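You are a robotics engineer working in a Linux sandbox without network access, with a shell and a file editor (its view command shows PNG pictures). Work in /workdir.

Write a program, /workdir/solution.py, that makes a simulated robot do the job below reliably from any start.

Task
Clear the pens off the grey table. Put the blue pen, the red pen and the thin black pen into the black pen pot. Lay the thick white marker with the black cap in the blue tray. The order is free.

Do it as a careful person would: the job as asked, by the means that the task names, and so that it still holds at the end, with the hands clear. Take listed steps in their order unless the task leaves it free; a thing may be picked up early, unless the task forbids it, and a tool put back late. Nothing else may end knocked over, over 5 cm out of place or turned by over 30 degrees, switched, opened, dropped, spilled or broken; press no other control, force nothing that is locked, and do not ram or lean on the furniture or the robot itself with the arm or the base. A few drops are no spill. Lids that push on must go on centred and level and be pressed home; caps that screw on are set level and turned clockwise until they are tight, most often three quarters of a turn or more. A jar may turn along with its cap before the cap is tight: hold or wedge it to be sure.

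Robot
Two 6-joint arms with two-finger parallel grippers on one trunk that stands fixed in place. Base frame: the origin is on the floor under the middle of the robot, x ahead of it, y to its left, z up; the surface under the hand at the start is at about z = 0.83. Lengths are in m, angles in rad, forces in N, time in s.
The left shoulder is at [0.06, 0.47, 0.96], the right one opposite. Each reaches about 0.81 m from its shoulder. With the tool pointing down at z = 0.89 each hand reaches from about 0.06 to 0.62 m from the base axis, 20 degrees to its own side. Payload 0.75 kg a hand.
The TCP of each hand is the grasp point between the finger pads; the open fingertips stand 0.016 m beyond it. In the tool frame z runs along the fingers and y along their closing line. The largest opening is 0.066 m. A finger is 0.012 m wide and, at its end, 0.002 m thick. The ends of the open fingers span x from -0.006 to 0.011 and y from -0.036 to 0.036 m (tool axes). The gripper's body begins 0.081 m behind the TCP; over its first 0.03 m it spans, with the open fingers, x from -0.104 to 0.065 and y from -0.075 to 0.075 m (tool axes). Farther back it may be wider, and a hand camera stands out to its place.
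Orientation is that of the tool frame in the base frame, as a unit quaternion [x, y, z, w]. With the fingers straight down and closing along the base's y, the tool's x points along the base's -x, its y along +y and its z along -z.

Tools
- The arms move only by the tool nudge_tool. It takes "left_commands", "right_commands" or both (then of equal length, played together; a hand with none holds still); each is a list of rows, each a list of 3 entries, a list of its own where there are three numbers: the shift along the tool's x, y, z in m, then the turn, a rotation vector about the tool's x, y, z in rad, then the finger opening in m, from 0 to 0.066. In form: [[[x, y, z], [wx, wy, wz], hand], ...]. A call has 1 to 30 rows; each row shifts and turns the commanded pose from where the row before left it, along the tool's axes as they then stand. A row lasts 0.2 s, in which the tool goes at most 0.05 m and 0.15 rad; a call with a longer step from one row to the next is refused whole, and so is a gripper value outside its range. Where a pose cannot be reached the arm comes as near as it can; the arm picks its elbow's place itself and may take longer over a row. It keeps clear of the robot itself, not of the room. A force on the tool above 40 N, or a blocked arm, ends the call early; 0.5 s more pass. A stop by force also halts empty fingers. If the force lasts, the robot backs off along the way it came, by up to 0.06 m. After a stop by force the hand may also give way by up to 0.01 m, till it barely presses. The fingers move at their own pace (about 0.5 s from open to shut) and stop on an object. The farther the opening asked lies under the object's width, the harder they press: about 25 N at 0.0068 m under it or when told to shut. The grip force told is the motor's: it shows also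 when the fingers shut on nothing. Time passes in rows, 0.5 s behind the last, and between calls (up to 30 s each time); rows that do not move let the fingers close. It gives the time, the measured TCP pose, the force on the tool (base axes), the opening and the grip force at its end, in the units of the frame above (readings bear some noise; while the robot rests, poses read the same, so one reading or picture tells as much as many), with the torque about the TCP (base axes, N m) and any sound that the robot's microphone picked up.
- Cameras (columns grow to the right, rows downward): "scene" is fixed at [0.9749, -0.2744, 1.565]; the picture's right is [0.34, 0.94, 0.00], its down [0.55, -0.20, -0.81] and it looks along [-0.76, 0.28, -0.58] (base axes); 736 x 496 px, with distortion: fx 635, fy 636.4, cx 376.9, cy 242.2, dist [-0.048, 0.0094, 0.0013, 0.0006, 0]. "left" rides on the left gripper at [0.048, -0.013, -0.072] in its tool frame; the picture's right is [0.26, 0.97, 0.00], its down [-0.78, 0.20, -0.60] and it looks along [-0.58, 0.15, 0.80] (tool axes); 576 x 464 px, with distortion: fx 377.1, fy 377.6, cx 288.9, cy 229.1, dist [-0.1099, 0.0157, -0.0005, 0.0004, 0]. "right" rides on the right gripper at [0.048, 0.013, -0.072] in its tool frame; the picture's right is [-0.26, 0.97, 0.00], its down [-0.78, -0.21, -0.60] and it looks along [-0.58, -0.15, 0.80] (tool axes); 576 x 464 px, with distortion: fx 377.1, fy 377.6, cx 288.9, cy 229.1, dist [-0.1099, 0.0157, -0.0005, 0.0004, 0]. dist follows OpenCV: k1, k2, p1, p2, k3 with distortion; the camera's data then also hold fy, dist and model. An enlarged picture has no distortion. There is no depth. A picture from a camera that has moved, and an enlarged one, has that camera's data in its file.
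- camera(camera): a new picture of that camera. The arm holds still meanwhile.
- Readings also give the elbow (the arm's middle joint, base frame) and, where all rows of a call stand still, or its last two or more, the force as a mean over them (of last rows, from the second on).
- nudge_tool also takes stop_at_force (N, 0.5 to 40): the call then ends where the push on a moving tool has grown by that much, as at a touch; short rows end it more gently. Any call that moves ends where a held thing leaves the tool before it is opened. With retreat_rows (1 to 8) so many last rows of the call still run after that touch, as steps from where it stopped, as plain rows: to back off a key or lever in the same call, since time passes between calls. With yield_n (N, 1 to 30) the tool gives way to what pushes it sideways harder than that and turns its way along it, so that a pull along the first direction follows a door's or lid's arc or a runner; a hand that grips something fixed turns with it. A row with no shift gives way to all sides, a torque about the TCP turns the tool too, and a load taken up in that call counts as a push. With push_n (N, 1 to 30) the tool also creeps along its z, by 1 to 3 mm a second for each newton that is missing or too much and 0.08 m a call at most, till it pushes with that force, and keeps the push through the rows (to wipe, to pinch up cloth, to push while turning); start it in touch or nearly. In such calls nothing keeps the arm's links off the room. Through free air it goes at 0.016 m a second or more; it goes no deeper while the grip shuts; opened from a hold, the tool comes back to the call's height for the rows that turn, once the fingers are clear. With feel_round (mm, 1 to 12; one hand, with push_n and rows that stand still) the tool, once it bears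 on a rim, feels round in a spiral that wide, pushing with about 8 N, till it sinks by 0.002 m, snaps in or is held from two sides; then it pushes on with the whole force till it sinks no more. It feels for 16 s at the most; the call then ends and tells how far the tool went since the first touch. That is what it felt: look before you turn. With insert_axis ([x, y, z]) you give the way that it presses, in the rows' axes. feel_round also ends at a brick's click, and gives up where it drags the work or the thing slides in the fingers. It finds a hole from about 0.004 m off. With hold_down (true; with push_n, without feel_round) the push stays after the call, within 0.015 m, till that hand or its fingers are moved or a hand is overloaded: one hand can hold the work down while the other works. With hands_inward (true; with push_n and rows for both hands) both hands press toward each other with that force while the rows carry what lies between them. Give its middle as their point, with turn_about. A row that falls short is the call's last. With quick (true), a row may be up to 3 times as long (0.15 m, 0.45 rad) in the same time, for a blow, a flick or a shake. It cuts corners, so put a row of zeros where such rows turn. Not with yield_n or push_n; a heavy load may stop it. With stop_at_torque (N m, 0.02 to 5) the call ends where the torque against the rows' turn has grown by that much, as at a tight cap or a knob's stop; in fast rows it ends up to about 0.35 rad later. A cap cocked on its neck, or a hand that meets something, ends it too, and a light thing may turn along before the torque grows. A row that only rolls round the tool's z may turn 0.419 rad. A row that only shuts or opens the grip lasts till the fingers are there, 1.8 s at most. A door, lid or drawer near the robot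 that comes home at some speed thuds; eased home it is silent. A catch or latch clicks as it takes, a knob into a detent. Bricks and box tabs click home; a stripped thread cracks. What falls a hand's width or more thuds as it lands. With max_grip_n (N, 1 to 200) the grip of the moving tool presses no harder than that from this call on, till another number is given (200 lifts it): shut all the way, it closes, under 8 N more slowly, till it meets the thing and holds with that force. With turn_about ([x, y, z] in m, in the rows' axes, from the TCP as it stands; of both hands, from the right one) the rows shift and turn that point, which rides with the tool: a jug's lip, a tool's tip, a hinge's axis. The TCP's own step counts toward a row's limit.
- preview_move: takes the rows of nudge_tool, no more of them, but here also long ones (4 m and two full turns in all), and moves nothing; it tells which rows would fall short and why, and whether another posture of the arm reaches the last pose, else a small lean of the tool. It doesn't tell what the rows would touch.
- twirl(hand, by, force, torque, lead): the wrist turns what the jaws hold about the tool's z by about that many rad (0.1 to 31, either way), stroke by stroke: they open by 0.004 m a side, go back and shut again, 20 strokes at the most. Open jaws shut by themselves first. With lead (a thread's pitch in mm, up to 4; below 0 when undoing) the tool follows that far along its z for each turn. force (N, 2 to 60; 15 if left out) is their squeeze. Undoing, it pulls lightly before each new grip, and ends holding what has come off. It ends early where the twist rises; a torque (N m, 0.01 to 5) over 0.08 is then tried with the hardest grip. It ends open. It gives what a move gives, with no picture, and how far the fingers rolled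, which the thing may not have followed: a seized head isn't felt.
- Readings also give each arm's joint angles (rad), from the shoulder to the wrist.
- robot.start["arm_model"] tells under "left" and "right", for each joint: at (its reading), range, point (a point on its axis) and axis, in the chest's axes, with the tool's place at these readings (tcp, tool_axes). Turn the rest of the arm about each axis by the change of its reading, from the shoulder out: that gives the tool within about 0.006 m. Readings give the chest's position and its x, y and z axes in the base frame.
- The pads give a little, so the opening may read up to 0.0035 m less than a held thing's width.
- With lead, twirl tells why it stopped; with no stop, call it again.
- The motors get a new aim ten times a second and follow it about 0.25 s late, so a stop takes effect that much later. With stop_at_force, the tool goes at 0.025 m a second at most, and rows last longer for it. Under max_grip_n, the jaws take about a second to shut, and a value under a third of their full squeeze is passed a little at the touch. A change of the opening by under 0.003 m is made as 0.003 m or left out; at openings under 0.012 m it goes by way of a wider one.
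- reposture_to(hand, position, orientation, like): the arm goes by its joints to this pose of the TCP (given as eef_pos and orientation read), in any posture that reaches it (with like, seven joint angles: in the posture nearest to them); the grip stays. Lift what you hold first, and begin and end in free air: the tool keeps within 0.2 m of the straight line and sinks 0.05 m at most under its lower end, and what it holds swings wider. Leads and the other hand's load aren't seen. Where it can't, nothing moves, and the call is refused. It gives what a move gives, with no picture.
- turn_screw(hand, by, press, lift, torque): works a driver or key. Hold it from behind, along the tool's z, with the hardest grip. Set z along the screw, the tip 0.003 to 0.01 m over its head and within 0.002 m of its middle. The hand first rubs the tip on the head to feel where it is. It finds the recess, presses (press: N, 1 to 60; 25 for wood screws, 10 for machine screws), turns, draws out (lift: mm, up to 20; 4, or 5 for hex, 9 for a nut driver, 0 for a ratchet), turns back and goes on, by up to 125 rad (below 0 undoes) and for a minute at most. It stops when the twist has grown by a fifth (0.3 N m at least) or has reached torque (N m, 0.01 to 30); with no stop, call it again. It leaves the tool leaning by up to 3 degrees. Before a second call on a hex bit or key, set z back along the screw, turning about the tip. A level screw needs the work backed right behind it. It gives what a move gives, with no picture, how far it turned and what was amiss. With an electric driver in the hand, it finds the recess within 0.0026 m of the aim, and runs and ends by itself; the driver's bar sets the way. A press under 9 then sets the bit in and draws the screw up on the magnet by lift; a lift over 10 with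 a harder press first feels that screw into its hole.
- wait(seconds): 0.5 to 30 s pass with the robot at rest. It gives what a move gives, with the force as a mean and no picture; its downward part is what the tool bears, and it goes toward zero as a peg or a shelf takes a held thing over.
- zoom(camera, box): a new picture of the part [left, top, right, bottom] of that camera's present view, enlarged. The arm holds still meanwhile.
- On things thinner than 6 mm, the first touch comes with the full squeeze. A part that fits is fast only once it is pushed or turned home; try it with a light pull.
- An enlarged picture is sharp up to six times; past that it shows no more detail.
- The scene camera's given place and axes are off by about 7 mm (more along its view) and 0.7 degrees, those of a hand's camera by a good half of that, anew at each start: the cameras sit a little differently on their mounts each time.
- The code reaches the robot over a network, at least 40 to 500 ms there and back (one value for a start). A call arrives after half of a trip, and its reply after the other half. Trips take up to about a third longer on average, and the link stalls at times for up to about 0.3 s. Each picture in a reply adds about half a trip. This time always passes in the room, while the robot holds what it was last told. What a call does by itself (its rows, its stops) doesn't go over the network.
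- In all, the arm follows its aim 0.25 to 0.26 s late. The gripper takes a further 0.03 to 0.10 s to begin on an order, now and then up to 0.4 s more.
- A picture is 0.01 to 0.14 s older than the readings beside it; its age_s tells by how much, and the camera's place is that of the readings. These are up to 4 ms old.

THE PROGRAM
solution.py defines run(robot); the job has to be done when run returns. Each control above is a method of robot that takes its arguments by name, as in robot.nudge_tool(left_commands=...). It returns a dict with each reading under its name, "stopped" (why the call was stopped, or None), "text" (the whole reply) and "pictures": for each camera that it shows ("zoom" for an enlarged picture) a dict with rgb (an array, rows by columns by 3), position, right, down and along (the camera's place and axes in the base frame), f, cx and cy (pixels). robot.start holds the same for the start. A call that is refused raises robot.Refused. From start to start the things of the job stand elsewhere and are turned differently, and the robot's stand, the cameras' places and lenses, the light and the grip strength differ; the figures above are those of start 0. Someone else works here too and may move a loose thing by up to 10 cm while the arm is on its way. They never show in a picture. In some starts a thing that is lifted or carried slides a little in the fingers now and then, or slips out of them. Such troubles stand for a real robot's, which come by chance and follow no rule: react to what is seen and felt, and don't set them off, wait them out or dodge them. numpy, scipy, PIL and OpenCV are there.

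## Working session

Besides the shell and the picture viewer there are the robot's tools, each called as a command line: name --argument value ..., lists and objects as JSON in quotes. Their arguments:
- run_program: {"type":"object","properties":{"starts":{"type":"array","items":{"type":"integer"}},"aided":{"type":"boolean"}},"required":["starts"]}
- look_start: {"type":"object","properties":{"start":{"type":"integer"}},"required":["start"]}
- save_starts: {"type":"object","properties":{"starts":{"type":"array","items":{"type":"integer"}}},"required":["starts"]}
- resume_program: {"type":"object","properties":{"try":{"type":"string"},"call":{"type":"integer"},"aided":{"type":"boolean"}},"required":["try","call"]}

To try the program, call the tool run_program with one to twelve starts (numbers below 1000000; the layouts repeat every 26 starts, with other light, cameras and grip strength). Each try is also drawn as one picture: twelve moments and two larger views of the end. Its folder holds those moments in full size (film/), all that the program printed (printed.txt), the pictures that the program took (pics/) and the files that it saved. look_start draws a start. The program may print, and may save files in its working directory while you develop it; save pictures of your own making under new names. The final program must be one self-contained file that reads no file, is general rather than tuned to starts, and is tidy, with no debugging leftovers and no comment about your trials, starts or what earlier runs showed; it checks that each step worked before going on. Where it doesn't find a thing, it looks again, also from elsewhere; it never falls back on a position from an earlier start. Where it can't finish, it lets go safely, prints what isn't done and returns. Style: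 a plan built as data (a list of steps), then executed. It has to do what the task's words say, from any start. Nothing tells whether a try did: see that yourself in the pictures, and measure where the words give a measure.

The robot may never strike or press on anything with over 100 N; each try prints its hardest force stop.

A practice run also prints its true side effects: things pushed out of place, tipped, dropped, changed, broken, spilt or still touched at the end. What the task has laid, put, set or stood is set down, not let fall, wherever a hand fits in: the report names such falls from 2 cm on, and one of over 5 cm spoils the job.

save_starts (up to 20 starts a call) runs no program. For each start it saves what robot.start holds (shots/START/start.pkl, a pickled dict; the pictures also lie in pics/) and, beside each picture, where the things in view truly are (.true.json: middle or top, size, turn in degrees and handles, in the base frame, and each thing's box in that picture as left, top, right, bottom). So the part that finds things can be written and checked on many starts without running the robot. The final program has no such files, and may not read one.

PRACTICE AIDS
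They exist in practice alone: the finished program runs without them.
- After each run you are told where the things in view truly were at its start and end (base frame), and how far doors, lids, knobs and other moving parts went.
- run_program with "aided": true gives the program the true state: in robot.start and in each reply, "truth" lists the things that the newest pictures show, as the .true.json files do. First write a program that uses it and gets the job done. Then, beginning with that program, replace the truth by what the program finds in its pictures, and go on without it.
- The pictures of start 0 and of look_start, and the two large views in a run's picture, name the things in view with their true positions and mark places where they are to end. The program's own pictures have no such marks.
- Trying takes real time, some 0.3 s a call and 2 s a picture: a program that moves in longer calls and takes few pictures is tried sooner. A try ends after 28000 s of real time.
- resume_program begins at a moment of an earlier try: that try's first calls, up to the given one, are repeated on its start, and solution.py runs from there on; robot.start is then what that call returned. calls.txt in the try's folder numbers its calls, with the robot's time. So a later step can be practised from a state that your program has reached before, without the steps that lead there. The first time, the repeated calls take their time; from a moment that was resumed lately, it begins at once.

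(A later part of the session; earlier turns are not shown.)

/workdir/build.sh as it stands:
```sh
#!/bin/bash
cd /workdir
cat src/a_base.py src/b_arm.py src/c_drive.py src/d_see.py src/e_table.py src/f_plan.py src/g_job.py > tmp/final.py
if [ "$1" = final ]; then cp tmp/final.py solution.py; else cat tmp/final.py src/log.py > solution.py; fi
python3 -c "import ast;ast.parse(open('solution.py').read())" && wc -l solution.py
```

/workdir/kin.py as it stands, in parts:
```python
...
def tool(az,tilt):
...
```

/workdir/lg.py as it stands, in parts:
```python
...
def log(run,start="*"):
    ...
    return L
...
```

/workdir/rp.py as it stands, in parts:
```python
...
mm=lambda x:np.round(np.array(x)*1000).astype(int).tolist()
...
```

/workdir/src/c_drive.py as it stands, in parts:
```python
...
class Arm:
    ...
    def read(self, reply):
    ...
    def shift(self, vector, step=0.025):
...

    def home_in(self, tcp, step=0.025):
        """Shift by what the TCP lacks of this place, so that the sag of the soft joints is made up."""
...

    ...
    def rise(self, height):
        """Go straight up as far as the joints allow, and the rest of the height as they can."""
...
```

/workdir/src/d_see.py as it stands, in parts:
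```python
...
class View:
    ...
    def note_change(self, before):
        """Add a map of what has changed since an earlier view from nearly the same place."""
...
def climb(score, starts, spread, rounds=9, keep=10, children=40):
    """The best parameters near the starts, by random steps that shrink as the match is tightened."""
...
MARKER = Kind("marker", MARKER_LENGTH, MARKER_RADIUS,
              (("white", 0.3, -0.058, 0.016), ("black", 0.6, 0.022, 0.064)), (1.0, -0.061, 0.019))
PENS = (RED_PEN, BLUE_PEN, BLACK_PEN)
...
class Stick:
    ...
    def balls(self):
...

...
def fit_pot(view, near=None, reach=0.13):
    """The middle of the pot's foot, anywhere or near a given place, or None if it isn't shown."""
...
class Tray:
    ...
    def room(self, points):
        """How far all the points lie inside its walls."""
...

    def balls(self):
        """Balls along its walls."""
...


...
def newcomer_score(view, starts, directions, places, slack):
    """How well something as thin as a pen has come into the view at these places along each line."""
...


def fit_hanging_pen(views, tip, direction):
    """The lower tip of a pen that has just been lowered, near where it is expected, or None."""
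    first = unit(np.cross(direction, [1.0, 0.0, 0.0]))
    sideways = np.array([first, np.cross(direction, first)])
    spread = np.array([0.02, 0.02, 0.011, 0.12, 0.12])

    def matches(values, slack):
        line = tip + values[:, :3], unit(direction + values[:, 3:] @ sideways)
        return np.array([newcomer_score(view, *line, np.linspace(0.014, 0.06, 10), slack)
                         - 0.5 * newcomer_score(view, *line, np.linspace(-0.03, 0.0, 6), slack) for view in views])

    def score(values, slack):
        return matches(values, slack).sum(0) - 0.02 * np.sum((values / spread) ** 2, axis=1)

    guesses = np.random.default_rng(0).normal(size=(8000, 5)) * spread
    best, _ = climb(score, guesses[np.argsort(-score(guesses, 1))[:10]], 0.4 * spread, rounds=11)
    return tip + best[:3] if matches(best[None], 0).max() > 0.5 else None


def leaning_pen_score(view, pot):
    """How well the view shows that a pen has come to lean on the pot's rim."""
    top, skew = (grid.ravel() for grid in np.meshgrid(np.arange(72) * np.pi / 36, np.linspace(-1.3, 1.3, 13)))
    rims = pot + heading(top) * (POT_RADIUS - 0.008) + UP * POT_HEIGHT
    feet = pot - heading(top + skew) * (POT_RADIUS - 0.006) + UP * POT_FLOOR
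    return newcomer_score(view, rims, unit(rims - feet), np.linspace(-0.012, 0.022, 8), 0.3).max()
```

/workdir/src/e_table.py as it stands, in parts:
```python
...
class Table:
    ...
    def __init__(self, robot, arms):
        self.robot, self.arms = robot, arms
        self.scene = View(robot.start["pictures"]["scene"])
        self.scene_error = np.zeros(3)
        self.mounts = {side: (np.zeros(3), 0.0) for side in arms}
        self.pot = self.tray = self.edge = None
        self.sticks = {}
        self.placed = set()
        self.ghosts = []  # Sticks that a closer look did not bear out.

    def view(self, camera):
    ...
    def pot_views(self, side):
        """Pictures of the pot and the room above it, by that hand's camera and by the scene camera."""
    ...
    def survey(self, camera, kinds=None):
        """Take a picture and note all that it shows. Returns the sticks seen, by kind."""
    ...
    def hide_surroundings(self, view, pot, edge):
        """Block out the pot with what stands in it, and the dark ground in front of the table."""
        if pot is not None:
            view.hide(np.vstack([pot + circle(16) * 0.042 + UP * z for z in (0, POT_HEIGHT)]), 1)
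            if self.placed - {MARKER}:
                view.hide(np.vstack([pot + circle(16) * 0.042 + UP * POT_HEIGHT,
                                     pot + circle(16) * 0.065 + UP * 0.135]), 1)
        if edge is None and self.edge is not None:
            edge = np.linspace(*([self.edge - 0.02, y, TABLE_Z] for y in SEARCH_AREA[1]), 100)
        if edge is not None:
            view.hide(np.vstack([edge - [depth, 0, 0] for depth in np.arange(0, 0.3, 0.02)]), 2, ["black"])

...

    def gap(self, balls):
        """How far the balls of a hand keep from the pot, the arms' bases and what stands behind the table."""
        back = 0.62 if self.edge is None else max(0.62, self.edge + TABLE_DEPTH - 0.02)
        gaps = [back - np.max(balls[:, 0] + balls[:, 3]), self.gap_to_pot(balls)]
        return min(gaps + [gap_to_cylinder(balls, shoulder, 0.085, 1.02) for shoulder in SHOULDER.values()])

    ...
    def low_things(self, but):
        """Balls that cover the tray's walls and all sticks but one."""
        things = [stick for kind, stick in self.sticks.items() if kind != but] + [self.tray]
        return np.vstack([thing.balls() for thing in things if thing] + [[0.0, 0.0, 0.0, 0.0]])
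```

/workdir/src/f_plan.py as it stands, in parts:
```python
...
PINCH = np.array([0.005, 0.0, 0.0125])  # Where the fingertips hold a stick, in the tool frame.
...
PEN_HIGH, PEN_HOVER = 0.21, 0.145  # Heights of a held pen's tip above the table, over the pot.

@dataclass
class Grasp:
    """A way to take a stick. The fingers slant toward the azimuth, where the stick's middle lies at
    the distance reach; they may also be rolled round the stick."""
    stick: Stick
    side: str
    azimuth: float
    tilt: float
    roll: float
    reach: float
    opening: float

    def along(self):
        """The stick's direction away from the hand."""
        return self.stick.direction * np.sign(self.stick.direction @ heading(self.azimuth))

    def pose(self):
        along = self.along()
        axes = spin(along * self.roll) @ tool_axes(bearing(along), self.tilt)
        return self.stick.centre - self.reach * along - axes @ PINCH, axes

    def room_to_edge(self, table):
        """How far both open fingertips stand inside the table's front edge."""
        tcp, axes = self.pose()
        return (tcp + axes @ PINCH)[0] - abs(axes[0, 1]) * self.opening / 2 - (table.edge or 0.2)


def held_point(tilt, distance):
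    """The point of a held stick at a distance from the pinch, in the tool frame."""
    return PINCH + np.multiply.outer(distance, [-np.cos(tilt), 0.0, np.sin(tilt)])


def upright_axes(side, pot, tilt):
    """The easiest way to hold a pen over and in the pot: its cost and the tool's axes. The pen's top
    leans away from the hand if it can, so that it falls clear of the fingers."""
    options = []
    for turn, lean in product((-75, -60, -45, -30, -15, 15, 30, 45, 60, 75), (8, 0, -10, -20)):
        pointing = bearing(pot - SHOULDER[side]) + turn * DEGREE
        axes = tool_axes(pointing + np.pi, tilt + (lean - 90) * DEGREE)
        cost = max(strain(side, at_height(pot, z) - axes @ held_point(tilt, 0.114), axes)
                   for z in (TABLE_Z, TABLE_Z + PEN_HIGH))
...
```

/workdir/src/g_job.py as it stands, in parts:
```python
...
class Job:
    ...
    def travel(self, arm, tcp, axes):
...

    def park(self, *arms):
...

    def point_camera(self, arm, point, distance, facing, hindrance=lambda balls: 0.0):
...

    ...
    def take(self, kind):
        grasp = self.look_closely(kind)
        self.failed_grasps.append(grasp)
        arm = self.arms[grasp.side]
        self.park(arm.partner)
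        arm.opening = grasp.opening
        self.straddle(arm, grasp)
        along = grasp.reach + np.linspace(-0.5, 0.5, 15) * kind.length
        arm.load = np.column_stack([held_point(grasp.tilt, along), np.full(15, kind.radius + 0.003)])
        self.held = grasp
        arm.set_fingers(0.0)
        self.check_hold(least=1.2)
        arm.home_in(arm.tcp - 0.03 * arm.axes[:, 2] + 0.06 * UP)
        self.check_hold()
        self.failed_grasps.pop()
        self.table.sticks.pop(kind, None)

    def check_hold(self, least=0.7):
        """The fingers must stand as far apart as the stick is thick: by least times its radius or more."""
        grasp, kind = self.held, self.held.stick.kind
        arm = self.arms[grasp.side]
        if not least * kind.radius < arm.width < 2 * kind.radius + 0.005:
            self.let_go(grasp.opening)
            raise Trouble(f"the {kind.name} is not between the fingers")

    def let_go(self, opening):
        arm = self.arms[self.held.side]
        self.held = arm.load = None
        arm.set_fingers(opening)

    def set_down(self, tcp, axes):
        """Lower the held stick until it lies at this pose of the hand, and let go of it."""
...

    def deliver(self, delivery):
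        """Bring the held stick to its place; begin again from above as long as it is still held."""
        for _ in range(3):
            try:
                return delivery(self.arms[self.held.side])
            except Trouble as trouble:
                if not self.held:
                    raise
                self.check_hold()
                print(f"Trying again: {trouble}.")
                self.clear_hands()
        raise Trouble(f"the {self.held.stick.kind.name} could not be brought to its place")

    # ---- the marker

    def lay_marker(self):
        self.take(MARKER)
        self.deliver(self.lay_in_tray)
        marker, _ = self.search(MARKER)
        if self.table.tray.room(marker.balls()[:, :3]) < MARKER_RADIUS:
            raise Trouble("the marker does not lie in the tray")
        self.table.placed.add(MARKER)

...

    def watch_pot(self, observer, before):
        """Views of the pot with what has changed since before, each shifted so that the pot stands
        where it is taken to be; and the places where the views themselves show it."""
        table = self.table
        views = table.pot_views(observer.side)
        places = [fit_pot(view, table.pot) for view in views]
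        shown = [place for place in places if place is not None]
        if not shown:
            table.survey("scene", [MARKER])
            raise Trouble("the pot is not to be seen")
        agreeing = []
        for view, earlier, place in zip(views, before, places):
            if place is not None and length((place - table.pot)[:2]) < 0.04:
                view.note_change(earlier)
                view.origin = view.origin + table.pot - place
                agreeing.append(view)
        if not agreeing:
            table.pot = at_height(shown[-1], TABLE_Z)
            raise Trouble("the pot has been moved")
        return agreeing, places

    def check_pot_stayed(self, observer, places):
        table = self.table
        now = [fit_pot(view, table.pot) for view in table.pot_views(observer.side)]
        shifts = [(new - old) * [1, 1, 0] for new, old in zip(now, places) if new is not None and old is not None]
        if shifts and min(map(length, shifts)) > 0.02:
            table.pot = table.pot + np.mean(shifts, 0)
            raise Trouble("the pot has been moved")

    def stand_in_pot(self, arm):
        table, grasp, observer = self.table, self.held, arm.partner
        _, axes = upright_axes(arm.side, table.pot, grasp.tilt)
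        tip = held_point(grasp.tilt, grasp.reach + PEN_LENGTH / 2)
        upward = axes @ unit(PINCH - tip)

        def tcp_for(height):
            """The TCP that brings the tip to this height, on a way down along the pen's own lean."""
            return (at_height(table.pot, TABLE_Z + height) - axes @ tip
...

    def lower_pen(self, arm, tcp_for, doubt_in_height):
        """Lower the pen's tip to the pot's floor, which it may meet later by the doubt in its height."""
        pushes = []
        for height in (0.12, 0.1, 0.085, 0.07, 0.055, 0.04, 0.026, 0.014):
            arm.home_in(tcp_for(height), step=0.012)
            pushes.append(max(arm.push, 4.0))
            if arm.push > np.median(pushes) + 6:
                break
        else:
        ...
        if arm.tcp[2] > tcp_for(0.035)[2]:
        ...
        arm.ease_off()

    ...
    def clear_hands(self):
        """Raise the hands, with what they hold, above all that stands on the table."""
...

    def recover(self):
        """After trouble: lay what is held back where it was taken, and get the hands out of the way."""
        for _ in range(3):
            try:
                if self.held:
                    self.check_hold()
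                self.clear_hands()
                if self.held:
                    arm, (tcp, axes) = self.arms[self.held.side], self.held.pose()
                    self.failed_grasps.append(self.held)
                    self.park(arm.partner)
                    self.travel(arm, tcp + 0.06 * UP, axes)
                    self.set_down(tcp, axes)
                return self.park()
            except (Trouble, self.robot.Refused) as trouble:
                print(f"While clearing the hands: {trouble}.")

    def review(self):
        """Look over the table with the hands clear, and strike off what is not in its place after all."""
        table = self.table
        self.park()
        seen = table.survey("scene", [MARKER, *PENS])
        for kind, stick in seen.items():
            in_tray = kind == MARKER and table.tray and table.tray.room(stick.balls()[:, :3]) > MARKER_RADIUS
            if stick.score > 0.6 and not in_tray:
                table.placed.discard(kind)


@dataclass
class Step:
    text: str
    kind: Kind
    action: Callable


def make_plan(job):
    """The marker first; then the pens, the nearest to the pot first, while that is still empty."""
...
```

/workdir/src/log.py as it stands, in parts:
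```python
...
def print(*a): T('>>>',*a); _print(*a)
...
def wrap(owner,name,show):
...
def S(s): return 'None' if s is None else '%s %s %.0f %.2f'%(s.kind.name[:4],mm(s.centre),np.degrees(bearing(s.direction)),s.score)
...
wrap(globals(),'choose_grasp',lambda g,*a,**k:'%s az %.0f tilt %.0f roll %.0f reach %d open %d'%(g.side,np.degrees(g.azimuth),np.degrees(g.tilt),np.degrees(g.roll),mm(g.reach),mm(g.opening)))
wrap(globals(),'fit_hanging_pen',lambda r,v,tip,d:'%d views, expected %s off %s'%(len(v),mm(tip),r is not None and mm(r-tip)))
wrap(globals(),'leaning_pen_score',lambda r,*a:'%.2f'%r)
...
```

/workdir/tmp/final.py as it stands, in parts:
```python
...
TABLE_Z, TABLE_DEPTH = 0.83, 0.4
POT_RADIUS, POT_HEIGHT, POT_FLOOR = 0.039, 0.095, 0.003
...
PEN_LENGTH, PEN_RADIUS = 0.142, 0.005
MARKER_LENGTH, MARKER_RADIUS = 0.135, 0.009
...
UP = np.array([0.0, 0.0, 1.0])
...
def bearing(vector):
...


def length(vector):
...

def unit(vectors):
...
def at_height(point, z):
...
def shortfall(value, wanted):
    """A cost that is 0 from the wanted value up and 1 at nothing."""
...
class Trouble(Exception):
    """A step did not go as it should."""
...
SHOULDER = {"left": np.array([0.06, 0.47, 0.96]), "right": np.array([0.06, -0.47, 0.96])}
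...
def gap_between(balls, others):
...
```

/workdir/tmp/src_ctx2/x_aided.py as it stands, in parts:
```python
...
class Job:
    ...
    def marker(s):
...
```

```bash
cd /workdir && cp -r src tmp/src_v1 && python3 - <<'E'
import re
def sub(f,a,b):
    s=open(f).read(); assert s.count(a)==1,(f,a[:60],s.count(a)); open(f,'w').write(s.replace(a,b))
def between(f,a,b,new):
    s=open(f).read(); i=s.index(a); j=s.index(b,i) if b else len(s); open(f,'w').write(s[:i]+new+s[j:])
between('src/d_see.py','def fit_hanging_pen','def leaning_pen_score','''@dataclass
class Sighting:
    """A held pen as one view shows it."""
    eye: np.ndarray
    tip: np.ndarray
    swing: float  # How far it has swung on between the fingers.
    match: float


def fit_hanging_pen(view, pinch, axes, slant, hang):
    """A pen that has just been lowered: it hangs this far from the pinch, at about this slant to the tool."""
    spread = np.array([0.018, 0.018, 0.012, 0.15, 0.05])

    def lines(values):
        angle = slant + values[:, 3]
        down = unit(np.column_stack([-np.cos(angle), values[:, 4], np.sin(angle)])) @ axes.T
        return pinch + values[:, :3] + hang * down, -down

    def match(values, slack):
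        return (newcomer_score(view, *lines(values), np.linspace(0.006, 0.06, 12), slack)
                - 0.5 * newcomer_score(view, *lines(values), np.linspace(-0.025, 0.0, 6), slack))

    def score(values, slack):
        strayed = (values / spread) ** 2
        return match(values, slack) - 0.012 * np.delete(strayed, 3, 1).sum(1) - 0.05 * np.log1p(strayed[:, 3])

    guesses = np.random.default_rng(0).normal(size=(12000, 5)) * spread
    guesses[::2, 3] *= 4
    best, _ = climb(score, guesses[np.argsort(-score(guesses, 1))[:10]], 0.4 * spread, rounds=11)
    return Sighting(view.origin, lines(best[None])[0][0], best[3], match(best[None], 0)[0])


def locate_tip(expected, sightings):
    """The place that best agrees with the expected one and with the sightings. These are surer
    sideways than upward, where the tip fades into the dark pot and the pen seems a little short."""
    rows, misses = [np.eye(3) / 0.012], [np.zeros(3)]
    for sighting in sightings:
        ray = unit(sighting.tip - sighting.eye)
        sideways = unit(np.cross(ray, UP))
        upward = np.cross(sideways, ray)
        rows.append(np.array([sideways / 0.004, upward / 0.008]) * np.clip((sighting.match - 0.55) / 0.3, 0, 1))
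        misses.append(rows[-1] @ (sighting.tip - 0.004 * upward - expected))
    return expected + np.linalg.lstsq(np.vstack(rows), np.concatenate(misses), rcond=None)[0]


''')
sub('src/f_plan.py','''    opening: float

''','''    opening: float
    swing: float = 0.0  # How far the stick has since swung on between the fingers.
    setbacks: int = 0  # How often its delivery has had to begin again.

''')
sub('src/f_plan.py','''(table.edge or 0.2)

''','''(table.edge or 0.2)

    def slant(self):
        return self.tilt + self.swing

    def load(self):
        """Balls in the tool frame that cover the held stick."""
        kind = self.stick.kind
        along = self.reach + np.linspace(-0.5, 0.5, 15) * kind.length
        return np.column_stack([held_point(self.slant(), along), np.full(15, kind.radius + 0.003)])

''')
G='src/g_job.py'
sub(G,'''        along = grasp.reach + np.linspace(-0.5, 0.5, 15) * kind.length
        arm.load = np.column_stack([held_point(grasp.tilt, along), np.full(15, kind.radius + 0.003)])
        self.held = grasp
''','''        self.held, arm.load = grasp, grasp.load()
''')
between(G,'    def check_hold','    def let_go','''    def still_holding(self, least=0.7):
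        """Whether the fingers stand about as far apart as the stick is thick, by least times its
        radius or more. If not, they are opened."""
        if self.held:
            radius = self.held.stick.kind.radius
            if not least * radius < self.arms[self.held.side].width < 2 * radius + 0.005:
                self.let_go(self.held.opening)
        return self.held is not None

    def check_hold(self, least=0.7):
        name = self.held.stick.kind.name
        if not self.still_holding(least):
            raise Trouble(f"the {name} is not between the fingers")

''')
between(G,'    def deliver','    # ---- the marker','''    def deliver(self, delivery):
        """Bring the held stick to its place; begin again from above as long as it is still held."""
        grasp = self.held
        while True:
            try:
                return delivery(self.arms[grasp.side])
            except Trouble as trouble:
                grasp.setbacks += 1
                if not self.still_holding() or grasp.setbacks == 4:
                    raise
                print(f"Beginning again with the {grasp.stick.kind.name}: {trouble}.")
                self.clear_hands()

''')
between(G,'    def watch_pot','    def check_pot_stayed','''    def watch_pot(self, observer, before):
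        """Views of the pot with what has changed since before, each shifted so that the pot stands
        where it is taken to be; and the places where the views themselves show it."""
        table = self.table
        views = table.pot_views(observer.side)
        places = [fit_pot(view, table.pot) for view in views]
        shown = [entry for entry in zip(views, before, places) if entry[2] is not None]
        if not shown:
            table.survey("scene", [MARKER])
            raise Trouble("the pot is not to be seen")
        if np.mean([length((place - table.pot)[:2]) for _, _, place in shown]) > 0.035:
            table.pot = at_height(shown[-1][2], TABLE_Z)
            raise Trouble("the pot is not where it was")
        for view, earlier, place in shown:
            view.note_change(earlier)
            view.origin = view.origin + table.pot - place
        return [view for view, _, _ in shown], places

''')
between(G,'    def stand_in_pot','    def lower_pen','''    def post_observer(self, arm):
        """Point the free hand's camera at the pot, from another side after each setback. It keeps
        clear of the holding hand's way down, and out of the scene camera's sight if it can."""
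        table = self.table
        way_down = np.vstack([arm.balls() - [0, 0, drop, 0] for drop in (0.1, 0.2)])
        sight = np.column_stack([np.linspace(table.pot + PEN_HOVER * UP, table.scene.origin, 30), np.full(30, 0.03)])
        facing = bearing(-arm.axes[:, 2])
        if self.held.setbacks > 1:
            facing = bearing(table.pot - SHOULDER[arm.partner.side]) + (-1) ** self.held.setbacks * 0.6
        self.point_camera(arm.partner, table.pot + 0.1 * UP, 0.4, facing,
                          lambda balls: (5 * shortfall(gap_between(balls, way_down), 0.06)
                                         + 0.7 * (gap_between(balls, sight) < 0)))
        self.robot.wait(seconds=0.5)

    def sight_tip(self, arm, views):
        """Where the views show the held pen's lower tip."""
        grasp = self.held
        pinch, hang = arm.tcp + arm.axes @ PINCH, grasp.reach + PEN_LENGTH / 2
        sightings = [fit_hanging_pen(view, pinch, arm.axes, grasp.slant(), hang) for view in views]
        best = max(sightings, key=lambda sighting: sighting.match)
        swing = max(grasp.swing + best.swing, 0.0)  # Its weight swings it one way only.
        if best.match > 0.85 and abs(swing - grasp.swing) > 0.2:
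            grasp.swing = swing
            arm.load = grasp.load()
            raise Trouble("the pen has swung round between the fingers")
        sightings = [sighting for sighting in sightings if sighting.match > 0.55 and abs(sighting.swing) < 0.5]
        if not sightings:
            raise Trouble("the held pen is not seen where it should hang")
        return locate_tip(arm.tcp + arm.axes @ held_point(grasp.slant(), hang), sightings)

    def stand_in_pot(self, arm):
        table, grasp, observer = self.table, self.held, arm.partner
        _, axes = upright_axes(arm.side, table.pot, grasp.slant())
        tip = held_point(grasp.slant(), grasp.reach + PEN_LENGTH / 2)
        upward = axes @ unit(PINCH - tip)

        def tcp_for(height):
            """The TCP that brings the tip to this height, on a way down along the pen's own lean."""
            return (at_height(table.pot, TABLE_Z + height) - axes @ tip
                    + upward * [1, 1, 0] * (height - POT_HEIGHT) * 0.7)

        self.park(observer)
        self.travel(arm, tcp_for(PEN_HIGH), axes)
        self.post_observer(arm)
        before = table.pot_views(observer.side)
        arm.home_in(tcp_for(PEN_HOVER), step=0.015)
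        self.check_hold()
        views, places = self.watch_pot(observer, before)
        error = self.sight_tip(arm, views) - (arm.tcp + axes @ tip)
        lowest = at_height(error, min(error[2], 0.0))  # The tip is taken to hang as low as it may.
        arm.home_in(at_height(tcp_for(PEN_HOVER) - error, arm.tcp[2]))
        self.lower_pen(arm, lambda height: tcp_for(height) - lowest, abs(error[2]))
        self.check_pot_stayed(observer, places)
        self.check_hold()
        self.let_go(0.026)
        table.pot_filled = True
        arm.shift(0.02 * UP - 0.07 * axes[:, 2])
        arm.rise(0.05)
        self.park(arm)
        if max(leaning_pen_score(view, table.pot) for view in self.watch_pot(observer, before)[0]) < 0.5:
            raise Trouble("the pen is not seen standing in the pot")
        if self.lies_about(table.survey(observer.side, [grasp.stick.kind]).get(grasp.stick.kind)):
            raise Trouble("the pen lies beside the pot")

''')
between(G,'    def recover','@dataclass\nclass Step','''    def recover(self):
        """After trouble: lay what is held back where it was taken, and get the hands out of the way."""
        for _ in range(3):
            try:
                holding = self.still_holding()
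                self.clear_hands()
                if holding:
                    arm, (tcp, axes) = self.arms[self.held.side], self.held.pose()
                    self.failed_grasps.append(self.held)
                    self.park(arm.partner)
                    self.travel(arm, tcp + 0.06 * UP, axes)
                    self.set_down(tcp, axes)
                return self.park()
            except (Trouble, self.robot.Refused) as trouble:
                print(f"Could not clear the hands: {trouble}.")

    def lies_about(self, stick):
        """Whether a stick that was glimpsed is borne out by a look from close by, away from its place."""
        if stick is None or self.table.in_tray(stick):
            return False
        arm = self.arms["left" if stick.centre[1] > 0 else "right"]
        self.park(arm.partner)
        self.point_camera(arm, stick.centre, 0.28, bearing(stick.centre - SHOULDER[arm.side]))
        close = self.table.survey(arm.side, [stick.kind]).get(stick.kind)
        return close is not None and close.score > 0.5 and not self.table.in_tray(close)

    def review(self):
        """Look over the table with the hands clear, and strike off what is not in its place after all."""
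        self.park()
        for kind, stick in self.table.survey("scene", [MARKER, *PENS]).items():
            if kind in self.table.placed and stick.score > 0.55 and self.lies_about(stick):
                self.table.placed.discard(kind)
        self.park()


''')
sub(G,'''        if self.table.tray.room(marker.balls()[:, :3]) < MARKER_RADIUS:
''','''        if not self.table.in_tray(marker):
''')
T='src/e_table.py'
sub(T,'''        self.placed = set()
''','''        self.placed = set()
        self.pot_filled = False
''')
s=open(T).read().replace('if self.placed - {MARKER}:','if self.pot_filled:'); open(T,'w').write(s)
sub(T,'''    def gap(self, balls):''','''    def in_tray(self, stick):
        """Whether this is the marker, lying inside the tray's walls."""
        return stick.kind == MARKER and self.tray is not None and self.tray.room(stick.balls()[:, :3]) > MARKER_RADIUS

    def gap(self, balls):''')
sub('src/log.py',"""lambda r,v,tip,d:'%d views, expected %s off %s'%(len(v),mm(tip),r is not None and mm(r-tip)))""","""lambda r,*a:'tip %s swing %.0f match %.2f'%(mm(r.tip),np.degrees(r.swing),r.match))
wrap(globals(),'locate_tip',lambda r,e,s:'%d sightings, expected %s off %s'%(len(s),mm(e),mm(r-e)))
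wrap(Job,'lies_about',lambda r,j,s:'%s %s'%(S(s),r))""")
E
sed -i 's/t.placed={k for k in (\*F.PENS,F.MARKER) if k.name in st\[.placed.\]}/&; t.pot_filled=bool(t.placed-{F.MARKER})/' rp.py; grep -n "t.placed" rp.py; ./build.sh
```

```text
16:    t.placed={k for k in (*F.PENS,F.MARKER) if k.name in st['placed']}; t.pot_filled=bool(t.placed-{F.MARKER})
1478 solution.py
```

```bash
cd /workdir && python3 - <<'E'
def sub(f,a,b):
    s=open(f).read(); assert s.count(a)==1,(f,a[:60],s.count(a)); open(f,'w').write(s.replace(a,b))
sub('src/e_table.py','''        """Balls that cover the tray's walls and all sticks but one."""
        things = [stick for kind, stick in self.sticks.items() if kind != but] + [self.tray]''','''        """Balls that cover the tray's walls and all loose sticks but one."""
        things = [stick for kind, stick in self.sticks.items() if kind not in (but, *self.placed)] + [self.tray]''')
sub('src/g_job.py','from another side after each setback. It keeps','from another side after repeated setbacks. It keeps')
E
./build.sh
```

```text
1478 solution.py
```

run_program --starts '[22,24,25,0,10]' --aided true

```text
start 22: the program ran to its end; ended at 288 s after 234 calls; force stops 0; side effects: none; picture: runs/013_start22/film.png
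truly, at the start (base frame, m): pen middle [0.255, 0.081, 0.835], turned 55.0 degrees; pen pot middle [0.414, -0.118, 0.878], turned 170.0 degrees; pen middle [0.388, 0.082, 0.835], turned 36.0 degrees; pen middle [0.469, -0.256, 0.835], turned -58.0 degrees; marker pen middle [0.265, -0.267, 0.839], turned -50.0 degrees; blue tray top [0.281, -0.49, 0.832], turned -4.0 degrees; blue tray middle [0.281, -0.49, 0.841], turned -4.0 degrees; sponge middle [0.52, -0.59, 0.846]
truly, at the end (base frame, m): pen middle [0.414, -0.112, 0.895], turned -165.0 degrees; pen pot middle [0.413, -0.118, 0.878], turned 170.0 degrees; pen middle [0.424, -0.122, 0.892], turned -153.0 degrees; pen middle [0.43, -0.101, 0.902], turned 22.0 degrees; marker pen middle [0.285, -0.492, 0.843], turned 86.0 degrees; blue tray top [0.281, -0.49, 0.832], turned -3.0 degrees; blue tray middle [0.281, -0.49, 0.841], turned -3.0 degrees; sponge middle [0.52, -0.59, 0.846]; hex key middle [0.525, -0.68, 0.832], turned -10.0 degrees; belt switch middle [0.54, -0.785, 0.9], turned to 0.0 degrees (shut 0.0, open 60.0)
truly, parts that move: belt switch turns from 0 (shut) to 60 (open) degrees: 0 at the start, 0 to 0 on the way, 0 at the end; belt speed dial turns from 0 (shut) to 120 (open) degrees: 0 at the start, 0 to 0 on the way, 0 at the end
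Done.
calls 235 time 287.8

start 24: the program ran to its end; ended at 311 s after 241 calls; force stops 0; side effects: none; picture: runs/013_start24/film.png
truly, at the start (base frame, m): pen middle [0.292, 0.333, 0.835], turned -69.0 degrees; pen pot middle [0.398, 0.029, 0.878], turned 18.0 degrees; pen middle [0.302, 0.14, 0.835], turned 156.0 degrees; pen middle [0.503, -0.145, 0.835], turned 6.0 degrees; marker pen middle [0.29, 0.013, 0.839], turned -102.0 degrees; blue tray top [0.352, -0.332, 0.832], turned -66.0 degrees; blue tray middle [0.352, -0.332, 0.841], turned -66.0 degrees; blank toothbrush middle [0.622, 0.197, 0.843], turned -1.0 degrees; blank pink-grip toothbrush middle [0.622, 0.121, 0.843], turned 0.0 degrees; blank green-grip toothbrush middle [0.627, 0.159, 0.843], turned 0.0 degrees; grey tray middle [0.625, 0.14, 0.841], turned -90.0 degrees; blank orange-grip toothbrush middle [0.625, 0.083, 0.843], turned -1.0 degrees
truly, at the end (base frame, m): pen middle [0.409, 0.034, 0.894], turned 144.0 degrees; pen pot middle [0.397, 0.029, 0.878], turned 17.0 degrees; pen middle [0.416, 0.013, 0.902], turned -29.0 degrees; pen middle [0.391, 0.026, 0.892], turned 15.0 degrees; marker pen middle [0.345, -0.312, 0.843], turned -155.0 degrees; blue tray top [0.352, -0.332, 0.832], turned -66.0 degrees; blue tray middle [0.352, -0.332, 0.841], turned -66.0 degrees; sponge middle [0.57, -0.49, 0.846]; belt switch middle [0.59, -0.685, 0.9], turned to 0.0 degrees (shut 0.0, open 60.0); hex key middle [0.575, -0.58, 0.832], turned -10.0 degrees
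truly, parts that move: belt switch turns from 0 (shut) to 60 (open) degrees: 0 at the start, 0 to 0 on the way, 0 at the end; belt speed dial turns from 0 (shut) to 120 (open) degrees: 0 at the start, 0 to 0 on the way, 0 at the end
Done.
calls 242 time 310.4

start 25: the program ran to its end; ended at 387 s after 223 calls; force stops 0; side effects: none; picture: runs/013_start25/film.png
truly, at the start (base frame, m): pen middle [0.297, 0.11, 0.835], turned -48.0 degrees; pen pot middle [0.292, -0.042, 0.878], turned 132.0 degrees; pen middle [0.389, 0.19, 0.835], turned 102.0 degrees; pen middle [0.436, -0.159, 0.835], turned 99.0 degrees; marker pen middle [0.293, -0.206, 0.839], turned 115.0 degrees; blue tray top [0.367, -0.429, 0.832], turned 60.0 degrees; blue tray middle [0.367, -0.429, 0.841], turned 60.0 degrees; blank pink-grip toothbrush middle [0.622, 0.021, 0.843], turned 0.0 degrees; blank toothbrush middle [0.622, 0.097, 0.843], turned -1.0 degrees; blank green-grip toothbrush middle [0.627, 0.059, 0.843], turned 0.0 degrees; grey tray middle [0.625, 0.04, 0.841], turned -90.0 degrees; blank orange-grip toothbrush middle [0.625, -0.017, 0.843], turned -1.0 degrees
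truly, at the end (base frame, m): pen middle [0.3, -0.034, 0.892], turned 170.0 degrees; pen pot middle [0.291, -0.042, 0.878], turned 132.0 degrees; pen middle [0.29, -0.051, 0.897], turned -23.0 degrees; pen middle [0.299, -0.054, 0.894], turned -174.0 degrees; marker pen middle [0.371, -0.452, 0.843], turned -31.0 degrees; blue tray top [0.367, -0.429, 0.832], turned 60.0 degrees; blue tray middle [0.367, -0.429, 0.841], turned 60.0 degrees; sponge middle [0.57, -0.59, 0.846]
Done.
calls 224 time 385.9

start 0: the program ran to its end; ended at 312 s after 208 calls; force stops 0; side effects: none; picture: runs/013_start0/film.png
truly, at the start (base frame, m): pen middle [0.224, 0.343, 0.835], turned -75.0 degrees; pen pot middle [0.263, 0.16, 0.878], turned 178.0 degrees; pen middle [0.42, 0.293, 0.835], turned 95.0 degrees; pen middle [0.394, -0.003, 0.835], turned 26.0 degrees; marker pen middle [0.371, -0.1, 0.839], turned 25.0 degrees; blue tray top [0.312, -0.311, 0.832], turned 163.0 degrees; blue tray middle [0.312, -0.311, 0.841], turned 163.0 degrees; blank pink-grip toothbrush middle [0.572, 0.171, 0.843], turned 0.0 degrees; blank green-grip toothbrush middle [0.577, 0.209, 0.843], turned 0.0 degrees; blank orange-grip toothbrush middle [0.575, 0.133, 0.843], turned -1.0 degrees; blank toothbrush middle [0.572, 0.247, 0.843], turned -1.0 degrees; grey tray middle [0.575, 0.19, 0.841], turned -90.0 degrees
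truly, at the end (base frame, m): pen middle [0.274, 0.165, 0.893], turned -16.0 degrees; pen pot middle [0.263, 0.16, 0.878], turned 178.0 degrees; pen middle [0.271, 0.149, 0.893], turned -8.0 degrees; pen middle [0.267, 0.159, 0.895], turned 167.0 degrees; marker pen middle [0.296, -0.308, 0.843], turned 74.0 degrees; blue tray top [0.312, -0.311, 0.832], turned 163.0 degrees; blue tray middle [0.312, -0.311, 0.841], turned 163.0 degrees; belt switch middle [0.54, -0.635, 0.9], turned to 0.0 degrees (shut 0.0, open 60.0); sponge middle [0.52, -0.44, 0.846]; hex key middle [0.525, -0.53, 0.832], turned -10.0 degrees; belt speed dial middle [0.54, -0.7, 0.9], turned to 0.0 degrees (shut 0.0, open 120.0); lamp switch middle [0.54, -0.765, 0.9], turned to 60.0 degrees (shut 0.0, open 60.0)
truly, parts that move: belt switch turns from 0 (shut) to 60 (open) degrees: 0 at the start, 0 to 0 on the way, 0 at the end; belt speed dial turns from 0 (shut) to 120 (open) degrees: 0 at the start, 0 to 0 on the way, 0 at the end; lamp switch turns from 0 (shut) to 60 (open) degrees: 60 at the start, 60 to 60 on the way, 60 at the end
Done.
calls 209 time 311.5

start 10: the program ran to its end; ended at 337 s after 238 calls; force stops 0; side effects: none; picture: runs/013_start10/film.png
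truly, at the start (base frame, m): pen middle [0.311, 0.128, 0.835], turned -149.0 degrees; pen pot middle [0.339, 0.002, 0.878], turned -64.0 degrees; pen middle [0.428, 0.252, 0.835], turned 69.0 degrees; pen middle [0.461, -0.005, 0.835], turned 74.0 degrees; marker pen middle [0.387, -0.222, 0.839], turned 130.0 degrees; blue tray top [0.345, -0.433, 0.832], turned 158.0 degrees; blue tray middle [0.345, -0.433, 0.841], turned 158.0 degrees; blank pink-grip toothbrush middle [0.622, 0.071, 0.843], turned 0.0 degrees; blank toothbrush middle [0.622, 0.147, 0.843], turned -1.0 degrees; blank green-grip toothbrush middle [0.627, 0.109, 0.843], turned 0.0 degrees
truly, at the end (base frame, m): pen middle [0.353, 0.001, 0.896], turned 166.0 degrees; pen pot middle [0.338, 0.002, 0.878], turned -64.0 degrees; pen middle [0.354, -0.012, 0.9], turned -14.0 degrees; pen middle [0.341, 0.012, 0.893], turned -158.0 degrees; marker pen middle [0.34, -0.445, 0.844], turned 62.0 degrees; blue tray top [0.345, -0.433, 0.832], turned 158.0 degrees; blue tray middle [0.345, -0.433, 0.841], turned 158.0 degrees; sponge middle [0.57, -0.54, 0.846]; hex key middle [0.575, -0.63, 0.832], turned -10.0 degrees; belt switch middle [0.59, -0.735, 0.9], turned to 0.0 degrees (shut 0.0, open 60.0)
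truly, parts that move: belt switch turns from 0 (shut) to 60 (open) degrees: 0 at the start, 0 to 0 on the way, 0 at the end
Could not lay the marker in the blue tray: the marker is no longer in front of the fingers.
Done.
calls 239 time 334.6
```

```bash
cd /workdir && for s in 22 25; do echo == $s; grep -v "text:" runs/013_start$s/trace.txt | cut -c1-190; done | head -170
```

```text
== 22
[  3   3.5] survey scene | mark [271, -260, 839] -49 0.84 | red  [476, -247, 835] -57 0.58 | blue [253, 88, 835] 57 0.81 | blac [383, 90, 835] 37 0.76 | pot [417, -110, 826] tray [288, -484]
[  4   3.5] survey scene | mark [271, -260, 839] -49 0.84 | red  [475, -248, 835] -57 0.57 | blue [253, 88, 835] 56 0.82 | blac [379, 87, 835] -142 0.78 | pot [417, -110, 827] tray [288, -48
[  4   3.5] choose_grasp right az -49 tilt 15 roll 0 reach 0 open 48
[  6  17.6] survey right | mark [261, -264, 838] -55 0.80 | pot [417, -110, 827] tray [288, -483] edge 187
[  6  17.6] calibrate [-11, -4, 0]
[  6  17.6] choose_grasp right az -55 tilt 15 roll 0 reach 0 open 48
[  9  24.0] track mark [264, -263, 840] -55 0.61 moved [3, 1, 2] reach 10 aside 0 below 34
[ 16  29.9] feel_down dz -5.1 lag 6.7 F [0.4, 2.3, 11.9]
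[ 22  33.8] track mark [265, -264, 839] -55 0.59 moved [1, -2, -1] reach -2 aside 6 below -2
[ 23  35.1] set_fingers 0 -> 15.3 F [-0.2, 2.1, -2.0]
[ 35  48.8] feel_down dz 1.6 lag 7.4 F [-0.8, -1.3, 25.0]
[ 37  50.4] let_go at [285, -491, 856] [1.7, -2.9, 1.3] pot [406, -114, 827]
[ 38  51.2] set_fingers 30 -> 29.5 F [2.5, -0.9, 2.2]
[ 42  56.6] survey scene | mark [281, -492, 839] 87 0.91 | red  [465, -252, 835] -57 0.58 | blue [242, 84, 835] 56 0.81 | blac [368, 82, 835] -143 0.76 | pot [406, -114, 827] tray [278, -488
[ 43  56.6] survey scene | mark [281, -492, 839] 88 0.92 | red  [465, -252, 835] -58 0.58 | blue [242, 84, 835] 57 0.81 | blac [373, 87, 835] 37 0.76 | pot [406, -114, 826] tray [278, -488] 
[ 43  56.6] choose_grasp right az 122 tilt 15 roll 0 reach 43 open 40
[ 45  69.2] survey right | red  [480, -250, 832] -63 0.89 | pot [436, -108, 830] tray [278, -488] edge 188
[ 45  69.2] calibrate [4, -2, 0]
[ 45  69.2] choose_grasp right az 117 tilt 15 roll 0 reach 43 open 40
[ 48  74.5] track red  [474, -249, 834] -63 0.91 moved [-6, 0, 2] reach 56 aside 7 below 33
[ 56  81.1] feel_down dz -1.2 lag 12.1 F [4.9, -0.7, 18.3]
[ 62  85.0] track red  [473, -250, 834] -63 0.91 moved [-1, 0, 0] reach 42 aside 0 below 0
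[ 63  86.2] set_fingers 0 -> 8.2 F [-0.8, 0.1, 0.1]
[ 72  99.0] fit_hanging_pen tip [473, -132, 973] swing 1 match 0.98
[ 72  99.0] fit_hanging_pen tip [472, -119, 974] swing 3 match 0.97
[ 72  99.0] locate_tip 2 sightings, expected [439, -112, 977] off [28, 1, 1]
[ 89 115.7] feel_down dz -3.4 lag 14.7 F [1.8, 2.5, 12.8]
[ 96 119.7] let_go at [404, -106, 941] [3.5, 5.0, 0.7] pot [436, -108, 830]
[ 97 121.3] set_fingers 26 -> 26.3 F [2.7, 4.0, 0.4]
[102 129.7] leaning_pen_score 0.91
[102 129.7] leaning_pen_score 1.00
[103 129.7] survey left |  | pot [436, -108, 830] tray [292, -486] edge 188
[103 129.7] lies_about None False
[105 135.0] survey scene | mark [296, -490, 839] 87 0.92 | blue [257, 87, 835] 56 0.81 | blac [382, 84, 835] -143 0.75 | pot [422, -113, 828] tray [293, -485] edge 202
[105 135.0] choose_grasp right az 37 tilt 35 roll 0 reach 43 open 40
[107 144.5] survey right | blue [259, 94, 835] 51 0.53 | blac [390, 81, 839] 31 0.74 | pot [422, -113, 828] tray [293, -485] edge 202
[107 144.5] calibrate [12, -5, 0]
[107 144.5] choose_grasp right az 31 tilt 35 roll 0 reach 43 open 40
[110 150.0] track blac [384, 84, 837] 33 0.79 moved [-7, 3, -2] reach 59 aside 7 below 27
[119 157.3] feel_down dz 2.7 lag 13.1 F [-1.3, 1.8, 12.1]
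[125 161.3] track blac [383, 88, 834] 33 0.49 moved [-1, 4, -3] reach 39 aside 1 below 6
[126 162.6] set_fingers 0 -> 11.1 F [2.3, 4.8, 1.3]
[135 175.9] fit_hanging_pen tip [450, -127, 983] swing -4 match 0.88
[135 175.9] fit_hanging_pen tip [447, -128, 978] swing -2 match 0.80
[135 175.9] locate_tip 2 sightings, expected [434, -121, 980] off [13, -3, -2]
[152 192.1] feel_down dz -1.2 lag 16.8 F [2.3, 5.0, 13.6]
[160 196.8] let_go at [414, -109, 946] [0.4, -2.5, -0.9] pot [430, -116, 828]
[161 198.5] set_fingers 26 -> 26.0 F [-1.2, -5.2, -1.6]
[166 207.1] leaning_pen_score 0.30
[166 207.1] leaning_pen_score 1.00
[167 207.1] survey left |  | pot [430, -116, 828] tray [301, -488] edge 202
[167 207.1] lies_about None False
[169 212.7] survey scene | mark [304, -493, 839] 87 0.92 | blue [265, 83, 835] 56 0.82 | pot [429, -115, 830] tray [301, -488] edge 210
[169 212.7] choose_grasp right az 56 tilt 25 roll 0 reach 43 open 40
[171 220.0] survey right | blue [259, 82, 839] 50 0.85 | pot [429, -115, 830] tray [301, -488] edge 209
[171 220.0] calibrate [6, -6, 0]
[171 220.0] choose_grasp right az 50 tilt 35 roll 0 reach 43 open 40
[174 224.0] track blue [250, 82, 839] 52 0.74 moved [-9, 0, 0] reach 58 aside 8 below 27
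[182 230.6] feel_down dz 1.7 lag 10.6 F [-2.7, -5.6, 13.9]
[193 238.5] track blue [249, 81, 839] 52 0.73 moved [-1, -1, 0] reach 41 aside 1 below 2
[194 239.7] set_fingers 0 -> 11.1 F [0.9, 4.5, -0.5]
[203 252.7] fit_hanging_pen tip [438, -126, 986] swing -4 match 0.96
[203 252.7] fit_hanging_pen tip [430, -126, 988] swing -12 match 0.91
[203 252.7] locate_tip 2 sightings, expected [427, -121, 978] off [7, -9, 0]
[218 267.5] feel_down dz 2.4 lag 15.9 F [2.4, 3.9, 12.1]
[225 271.5] let_go at [414, -104, 951] [0.5, -1.8, 0.2] pot [423, -116, 830]
[226 273.2] set_fingers 26 -> 25.9 F [1.4, 4.5, 0.6]
[231 281.9] leaning_pen_score 1.00
[231 281.9] leaning_pen_score 1.00
[232 281.9] survey left |  | pot [394, -121, 836] tray [294, -490] edge 209
[232 281.9] lies_about None False
[234 287.8] survey scene | mark [297, -494, 839] 87 0.92 | pot [423, -121, 828] tray [293, -490] edge 203
[234 287.8] lies_about mark [297, -494, 839] 87 0.92 False
[234 287.8] >>> Done.
[234 287.8] end
== 25
[  3   6.9] survey scene | mark [283, -202, 839] 115 0.66 | red  [426, -156, 835] 98 0.82 | blue [288, 117, 835] -47 0.83 | blac [384, 191, 835] 102 0.75 | pot [278, -38, 827] tray [356, -42
[  4   6.9] survey scene | mark [283, -202, 839] 114 0.68 | red  [426, -156, 835] 98 0.82 | blue [288, 117, 835] -46 0.82 | blac [384, 191, 835] 101 0.75 | pot [277, -38, 826] tray [356, -42
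[  4   6.9] choose_grasp right az 114 tilt 15 roll 0 reach 0 open 48
[  6  20.9] survey right | mark [295, -215, 831] 118 0.72 | red  [438, -161, 829] 102 0.61 | blac [378, 185, 807] 106 0.76 | pot [277, -38, 826] tray [356, -427] edge 239
[  6  20.9] calibrate [12, -13, 0]
[  6  20.9] choose_grasp right az 118 tilt 15 roll 0 reach 0 open 48
[  9  28.7] track mark [292, -211, 836] 119 0.65 moved [-3, 4, 5] reach 16 aside 3 below 29
[ 16  38.1] feel_down dz -4.7 lag 7.9 F [4.2, -0.4, 14.8]
[ 23  45.3] track mark [291, -211, 839] 119 0.67 moved [-2, 0, 3] reach 0 aside -6 below -5
[ 24  47.6] set_fingers 0 -> 15.8 F [-1.9, -0.3, -2.0]
[ 35  66.0] feel_down dz 5.2 lag 7.9 F [0.2, 1.1, 16.6]
[ 38  69.5] let_go at [372, -449, 860] [-3.4, -0.2, -3.3] pot [290, -52, 826]
[ 39  70.7] set_fingers 30 -> 29.7 F [3.8, 1.3, -0.2]
[ 43  76.0] survey scene | mark [371, -463, 839] -33 0.78 | red  [438, -170, 835] 98 0.82 | blue [300, 104, 835] -47 0.83 | blac [396, 178, 835] 101 0.75 | pot [290, -52, 827] tray [367, -44
[ 44  76.0] survey scene | mark [371, -463, 839] -32 0.79 | red  [438, -170, 835] 98 0.82 | blue [300, 103, 835] -47 0.82 | blac [397, 172, 835] -79 0.74 | pot [290, -52, 827] tray [367, -44
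[ 44  76.0] choose_grasp left az -47 tilt 15 roll 0 reach 43 open 40
[ 46  89.5] survey left | red  [445, -199, 825] 104 0.52 | blue [295, 103, 835] -50 0.87 | blac [391, 176, 829] 102 0.60 | pot [290, -52, 827] tray [367, -441] edge 244
[ 46  89.5] calibrate [7, -14, 0]
[ 46  89.5] choose_grasp left az -50 tilt 15 roll 0 reach 43 open 40
[ 49  96.8] track blue [295, 105, 837] -50 0.87 moved [0, 3, 2] reach 45 aside 4 below 37
[ 54 103.7] feel_down dz 1.1 lag 11.2 F [-1.1, 0.9, 15.0]
[ 58 107.3] track blue [296, 106, 838] -50 0.81 moved [1, 1, 1] reach 43 aside 0 below 1
[ 59 109.5] set_fingers 0 -> 11.2 F [-1.6, 1.6, -0.5]
[ 68 127.2] fit_hanging_pen tip [281, -67, 981] swing 2 match 1.03
[ 68 127.2] fit_hanging_pen tip [288, -73, 984] swing 2 match 1.02
[ 68 127.2] locate_tip 2 sightings, expected [291, -57, 982] off [-9, -13, -5]
[ 85 151.6] feel_down dz -3.8 lag 16.9 F [0.0, 4.8, 9.2]
[ 92 157.6] let_go at [289, -37, 945] [0.7, -1.9, -0.2] pot [285, -53, 827]
[ 93 160.9] set_fingers 26 -> 26.1 F [0.1, -1.3, 0.5]
[ 98 171.2] leaning_pen_score 1.00
[ 98 171.2] leaning_pen_score 1.00
[ 99 171.2] survey right |  | pot [310, -61, 824] tray [363, -441] edge 276
[ 99 171.2] lies_about None False
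[101 179.5] survey scene | mark [366, -464, 839] -32 0.78 | red  [433, -171, 835] 98 0.82 | blac [391, 177, 835] 101 0.76 | pot [285, -53, 826] tray [363, -441] edge 249
[101 179.5] choose_grasp right az 98 tilt 35 roll 0 reach 43 open 40
[103 187.2] survey right | red  [436, -168, 830] 102 0.87 | blac [378, 169, 807] 104 0.73 | pot [285, -53, 826] tray [363, -441] edge 249
[103 187.2] calibrate [10, -12, 0]
[103 187.2] choose_grasp right az 102 tilt 35 roll 0 reach 43 open 40
[106 194.1] track red  [425, -170, 828] 102 0.63 moved [-11, -2, -2] reach 62 aside 12 below 30
[114 204.8] feel_down dz -2.2 lag 12.2 F [3.6, -2.0, 15.9]
[119 209.7] track red  [424, -169, 829] 103 0.70 moved [-1, 1, 1] reach 43 aside 1 below -2
[120 211.9] set_fingers 0 -> 10.9 F [3.2, 1.4, 1.2]
[130 233.0] fit_hanging_pen tip [297, -44, 975] swing 1 match 0.99
[130 233.0] fit_hanging_pen tip [301, -77, 971] swing 2 match 1.01
[130 233.0] locate_tip 2 sightings, expected [294, -57, 975] off [-6, -14, -17]
[144 253.7] feel_down dz 12.7 lag 13.3 F [1.1, 4.5, 11.5]
[150 258.5] let_go at [290, -34, 972] [-0.1, -8.8, 0.4] pot [287, -50, 826]
[151 261.8] set_fingers 26 -> 25.7 F [-1.2, -9.0, -0.5]
[156 271.4] leaning_pen_score 0.99
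[156 271.4] leaning_pen_score 1.00
[157 271.4] survey left | red  [339, -451, 880] -30 0.51 | pot [276, -56, 835] tray [365, -439] edge 219
[160 281.6] survey right |  | pot [276, -56, 835] tray [375, -455] edge 219
[160 281.6] lies_about red  [339, -451, 880] -30 0.51 False
[162 285.4] survey scene | mark [369, -461, 839] -32 0.79 | blac [389, 184, 835] 98 0.73 | pot [286, -50, 828] tray [366, -439] edge 254
[162 285.4] choose_grasp left az 278 tilt 35 roll 0 reach 43 open 40
[164 292.5] survey left | blac [386, 178, 838] 100 0.82 | pot [286, -50, 828] tray [366, -439] edge 254
[164 292.5] calibrate [7, -17, 0]
[164 292.5] choose_grasp left az 280 tilt 35 roll 0 reach 43 open 40
[167 298.5] track blac [395, 182, 838] 101 0.69 moved [9, 4, 0] reach 56 aside 9 below 33
[173 306.6] feel_down dz 2.1 lag 9.0 F [-11.2, 8.7, 12.5]
[177 310.2] track blac [394, 185, 836] 100 0.56 moved [-1, 3, -2] reach 36 aside -2 below 5
[178 312.5] set_fingers 0 -> 8.3 F [-2.5, -0.1, 0.3]
[187 329.6] fit_hanging_pen tip [280, -67, 963] swing -1 match 1.02
[187 329.6] locate_tip 1 sightings, expected [287, -55, 970] off [-1, -12, -3]
[205 355.1] feel_down dz -4.1 lag 20.9 F [1.6, -4.5, 12.1]
[213 362.3] let_go at [280, -43, 941] [1.8, 1.8, 0.8] pot [283, -56, 828]
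[214 365.4] set_fingers 26 -> 26.4 F [2.6, -1.9, 1.3]
[220 377.4] leaning_pen_score 0.99
[220 377.4] leaning_pen_score 0.64
[221 377.4] survey right |  | pot [309, -60, 823] tray [363, -444] edge 276
[221 377.4] lies_about None False
[223 385.9] survey scene | mark [366, -467, 839] -32 0.79 | pot [283, -55, 827] tray [362, -444] edge 249
[223 385.9] lies_about mark [366, -467, 839] -32 0.79 False
[223 385.9] >>> Done.
[223 385.9] end
```

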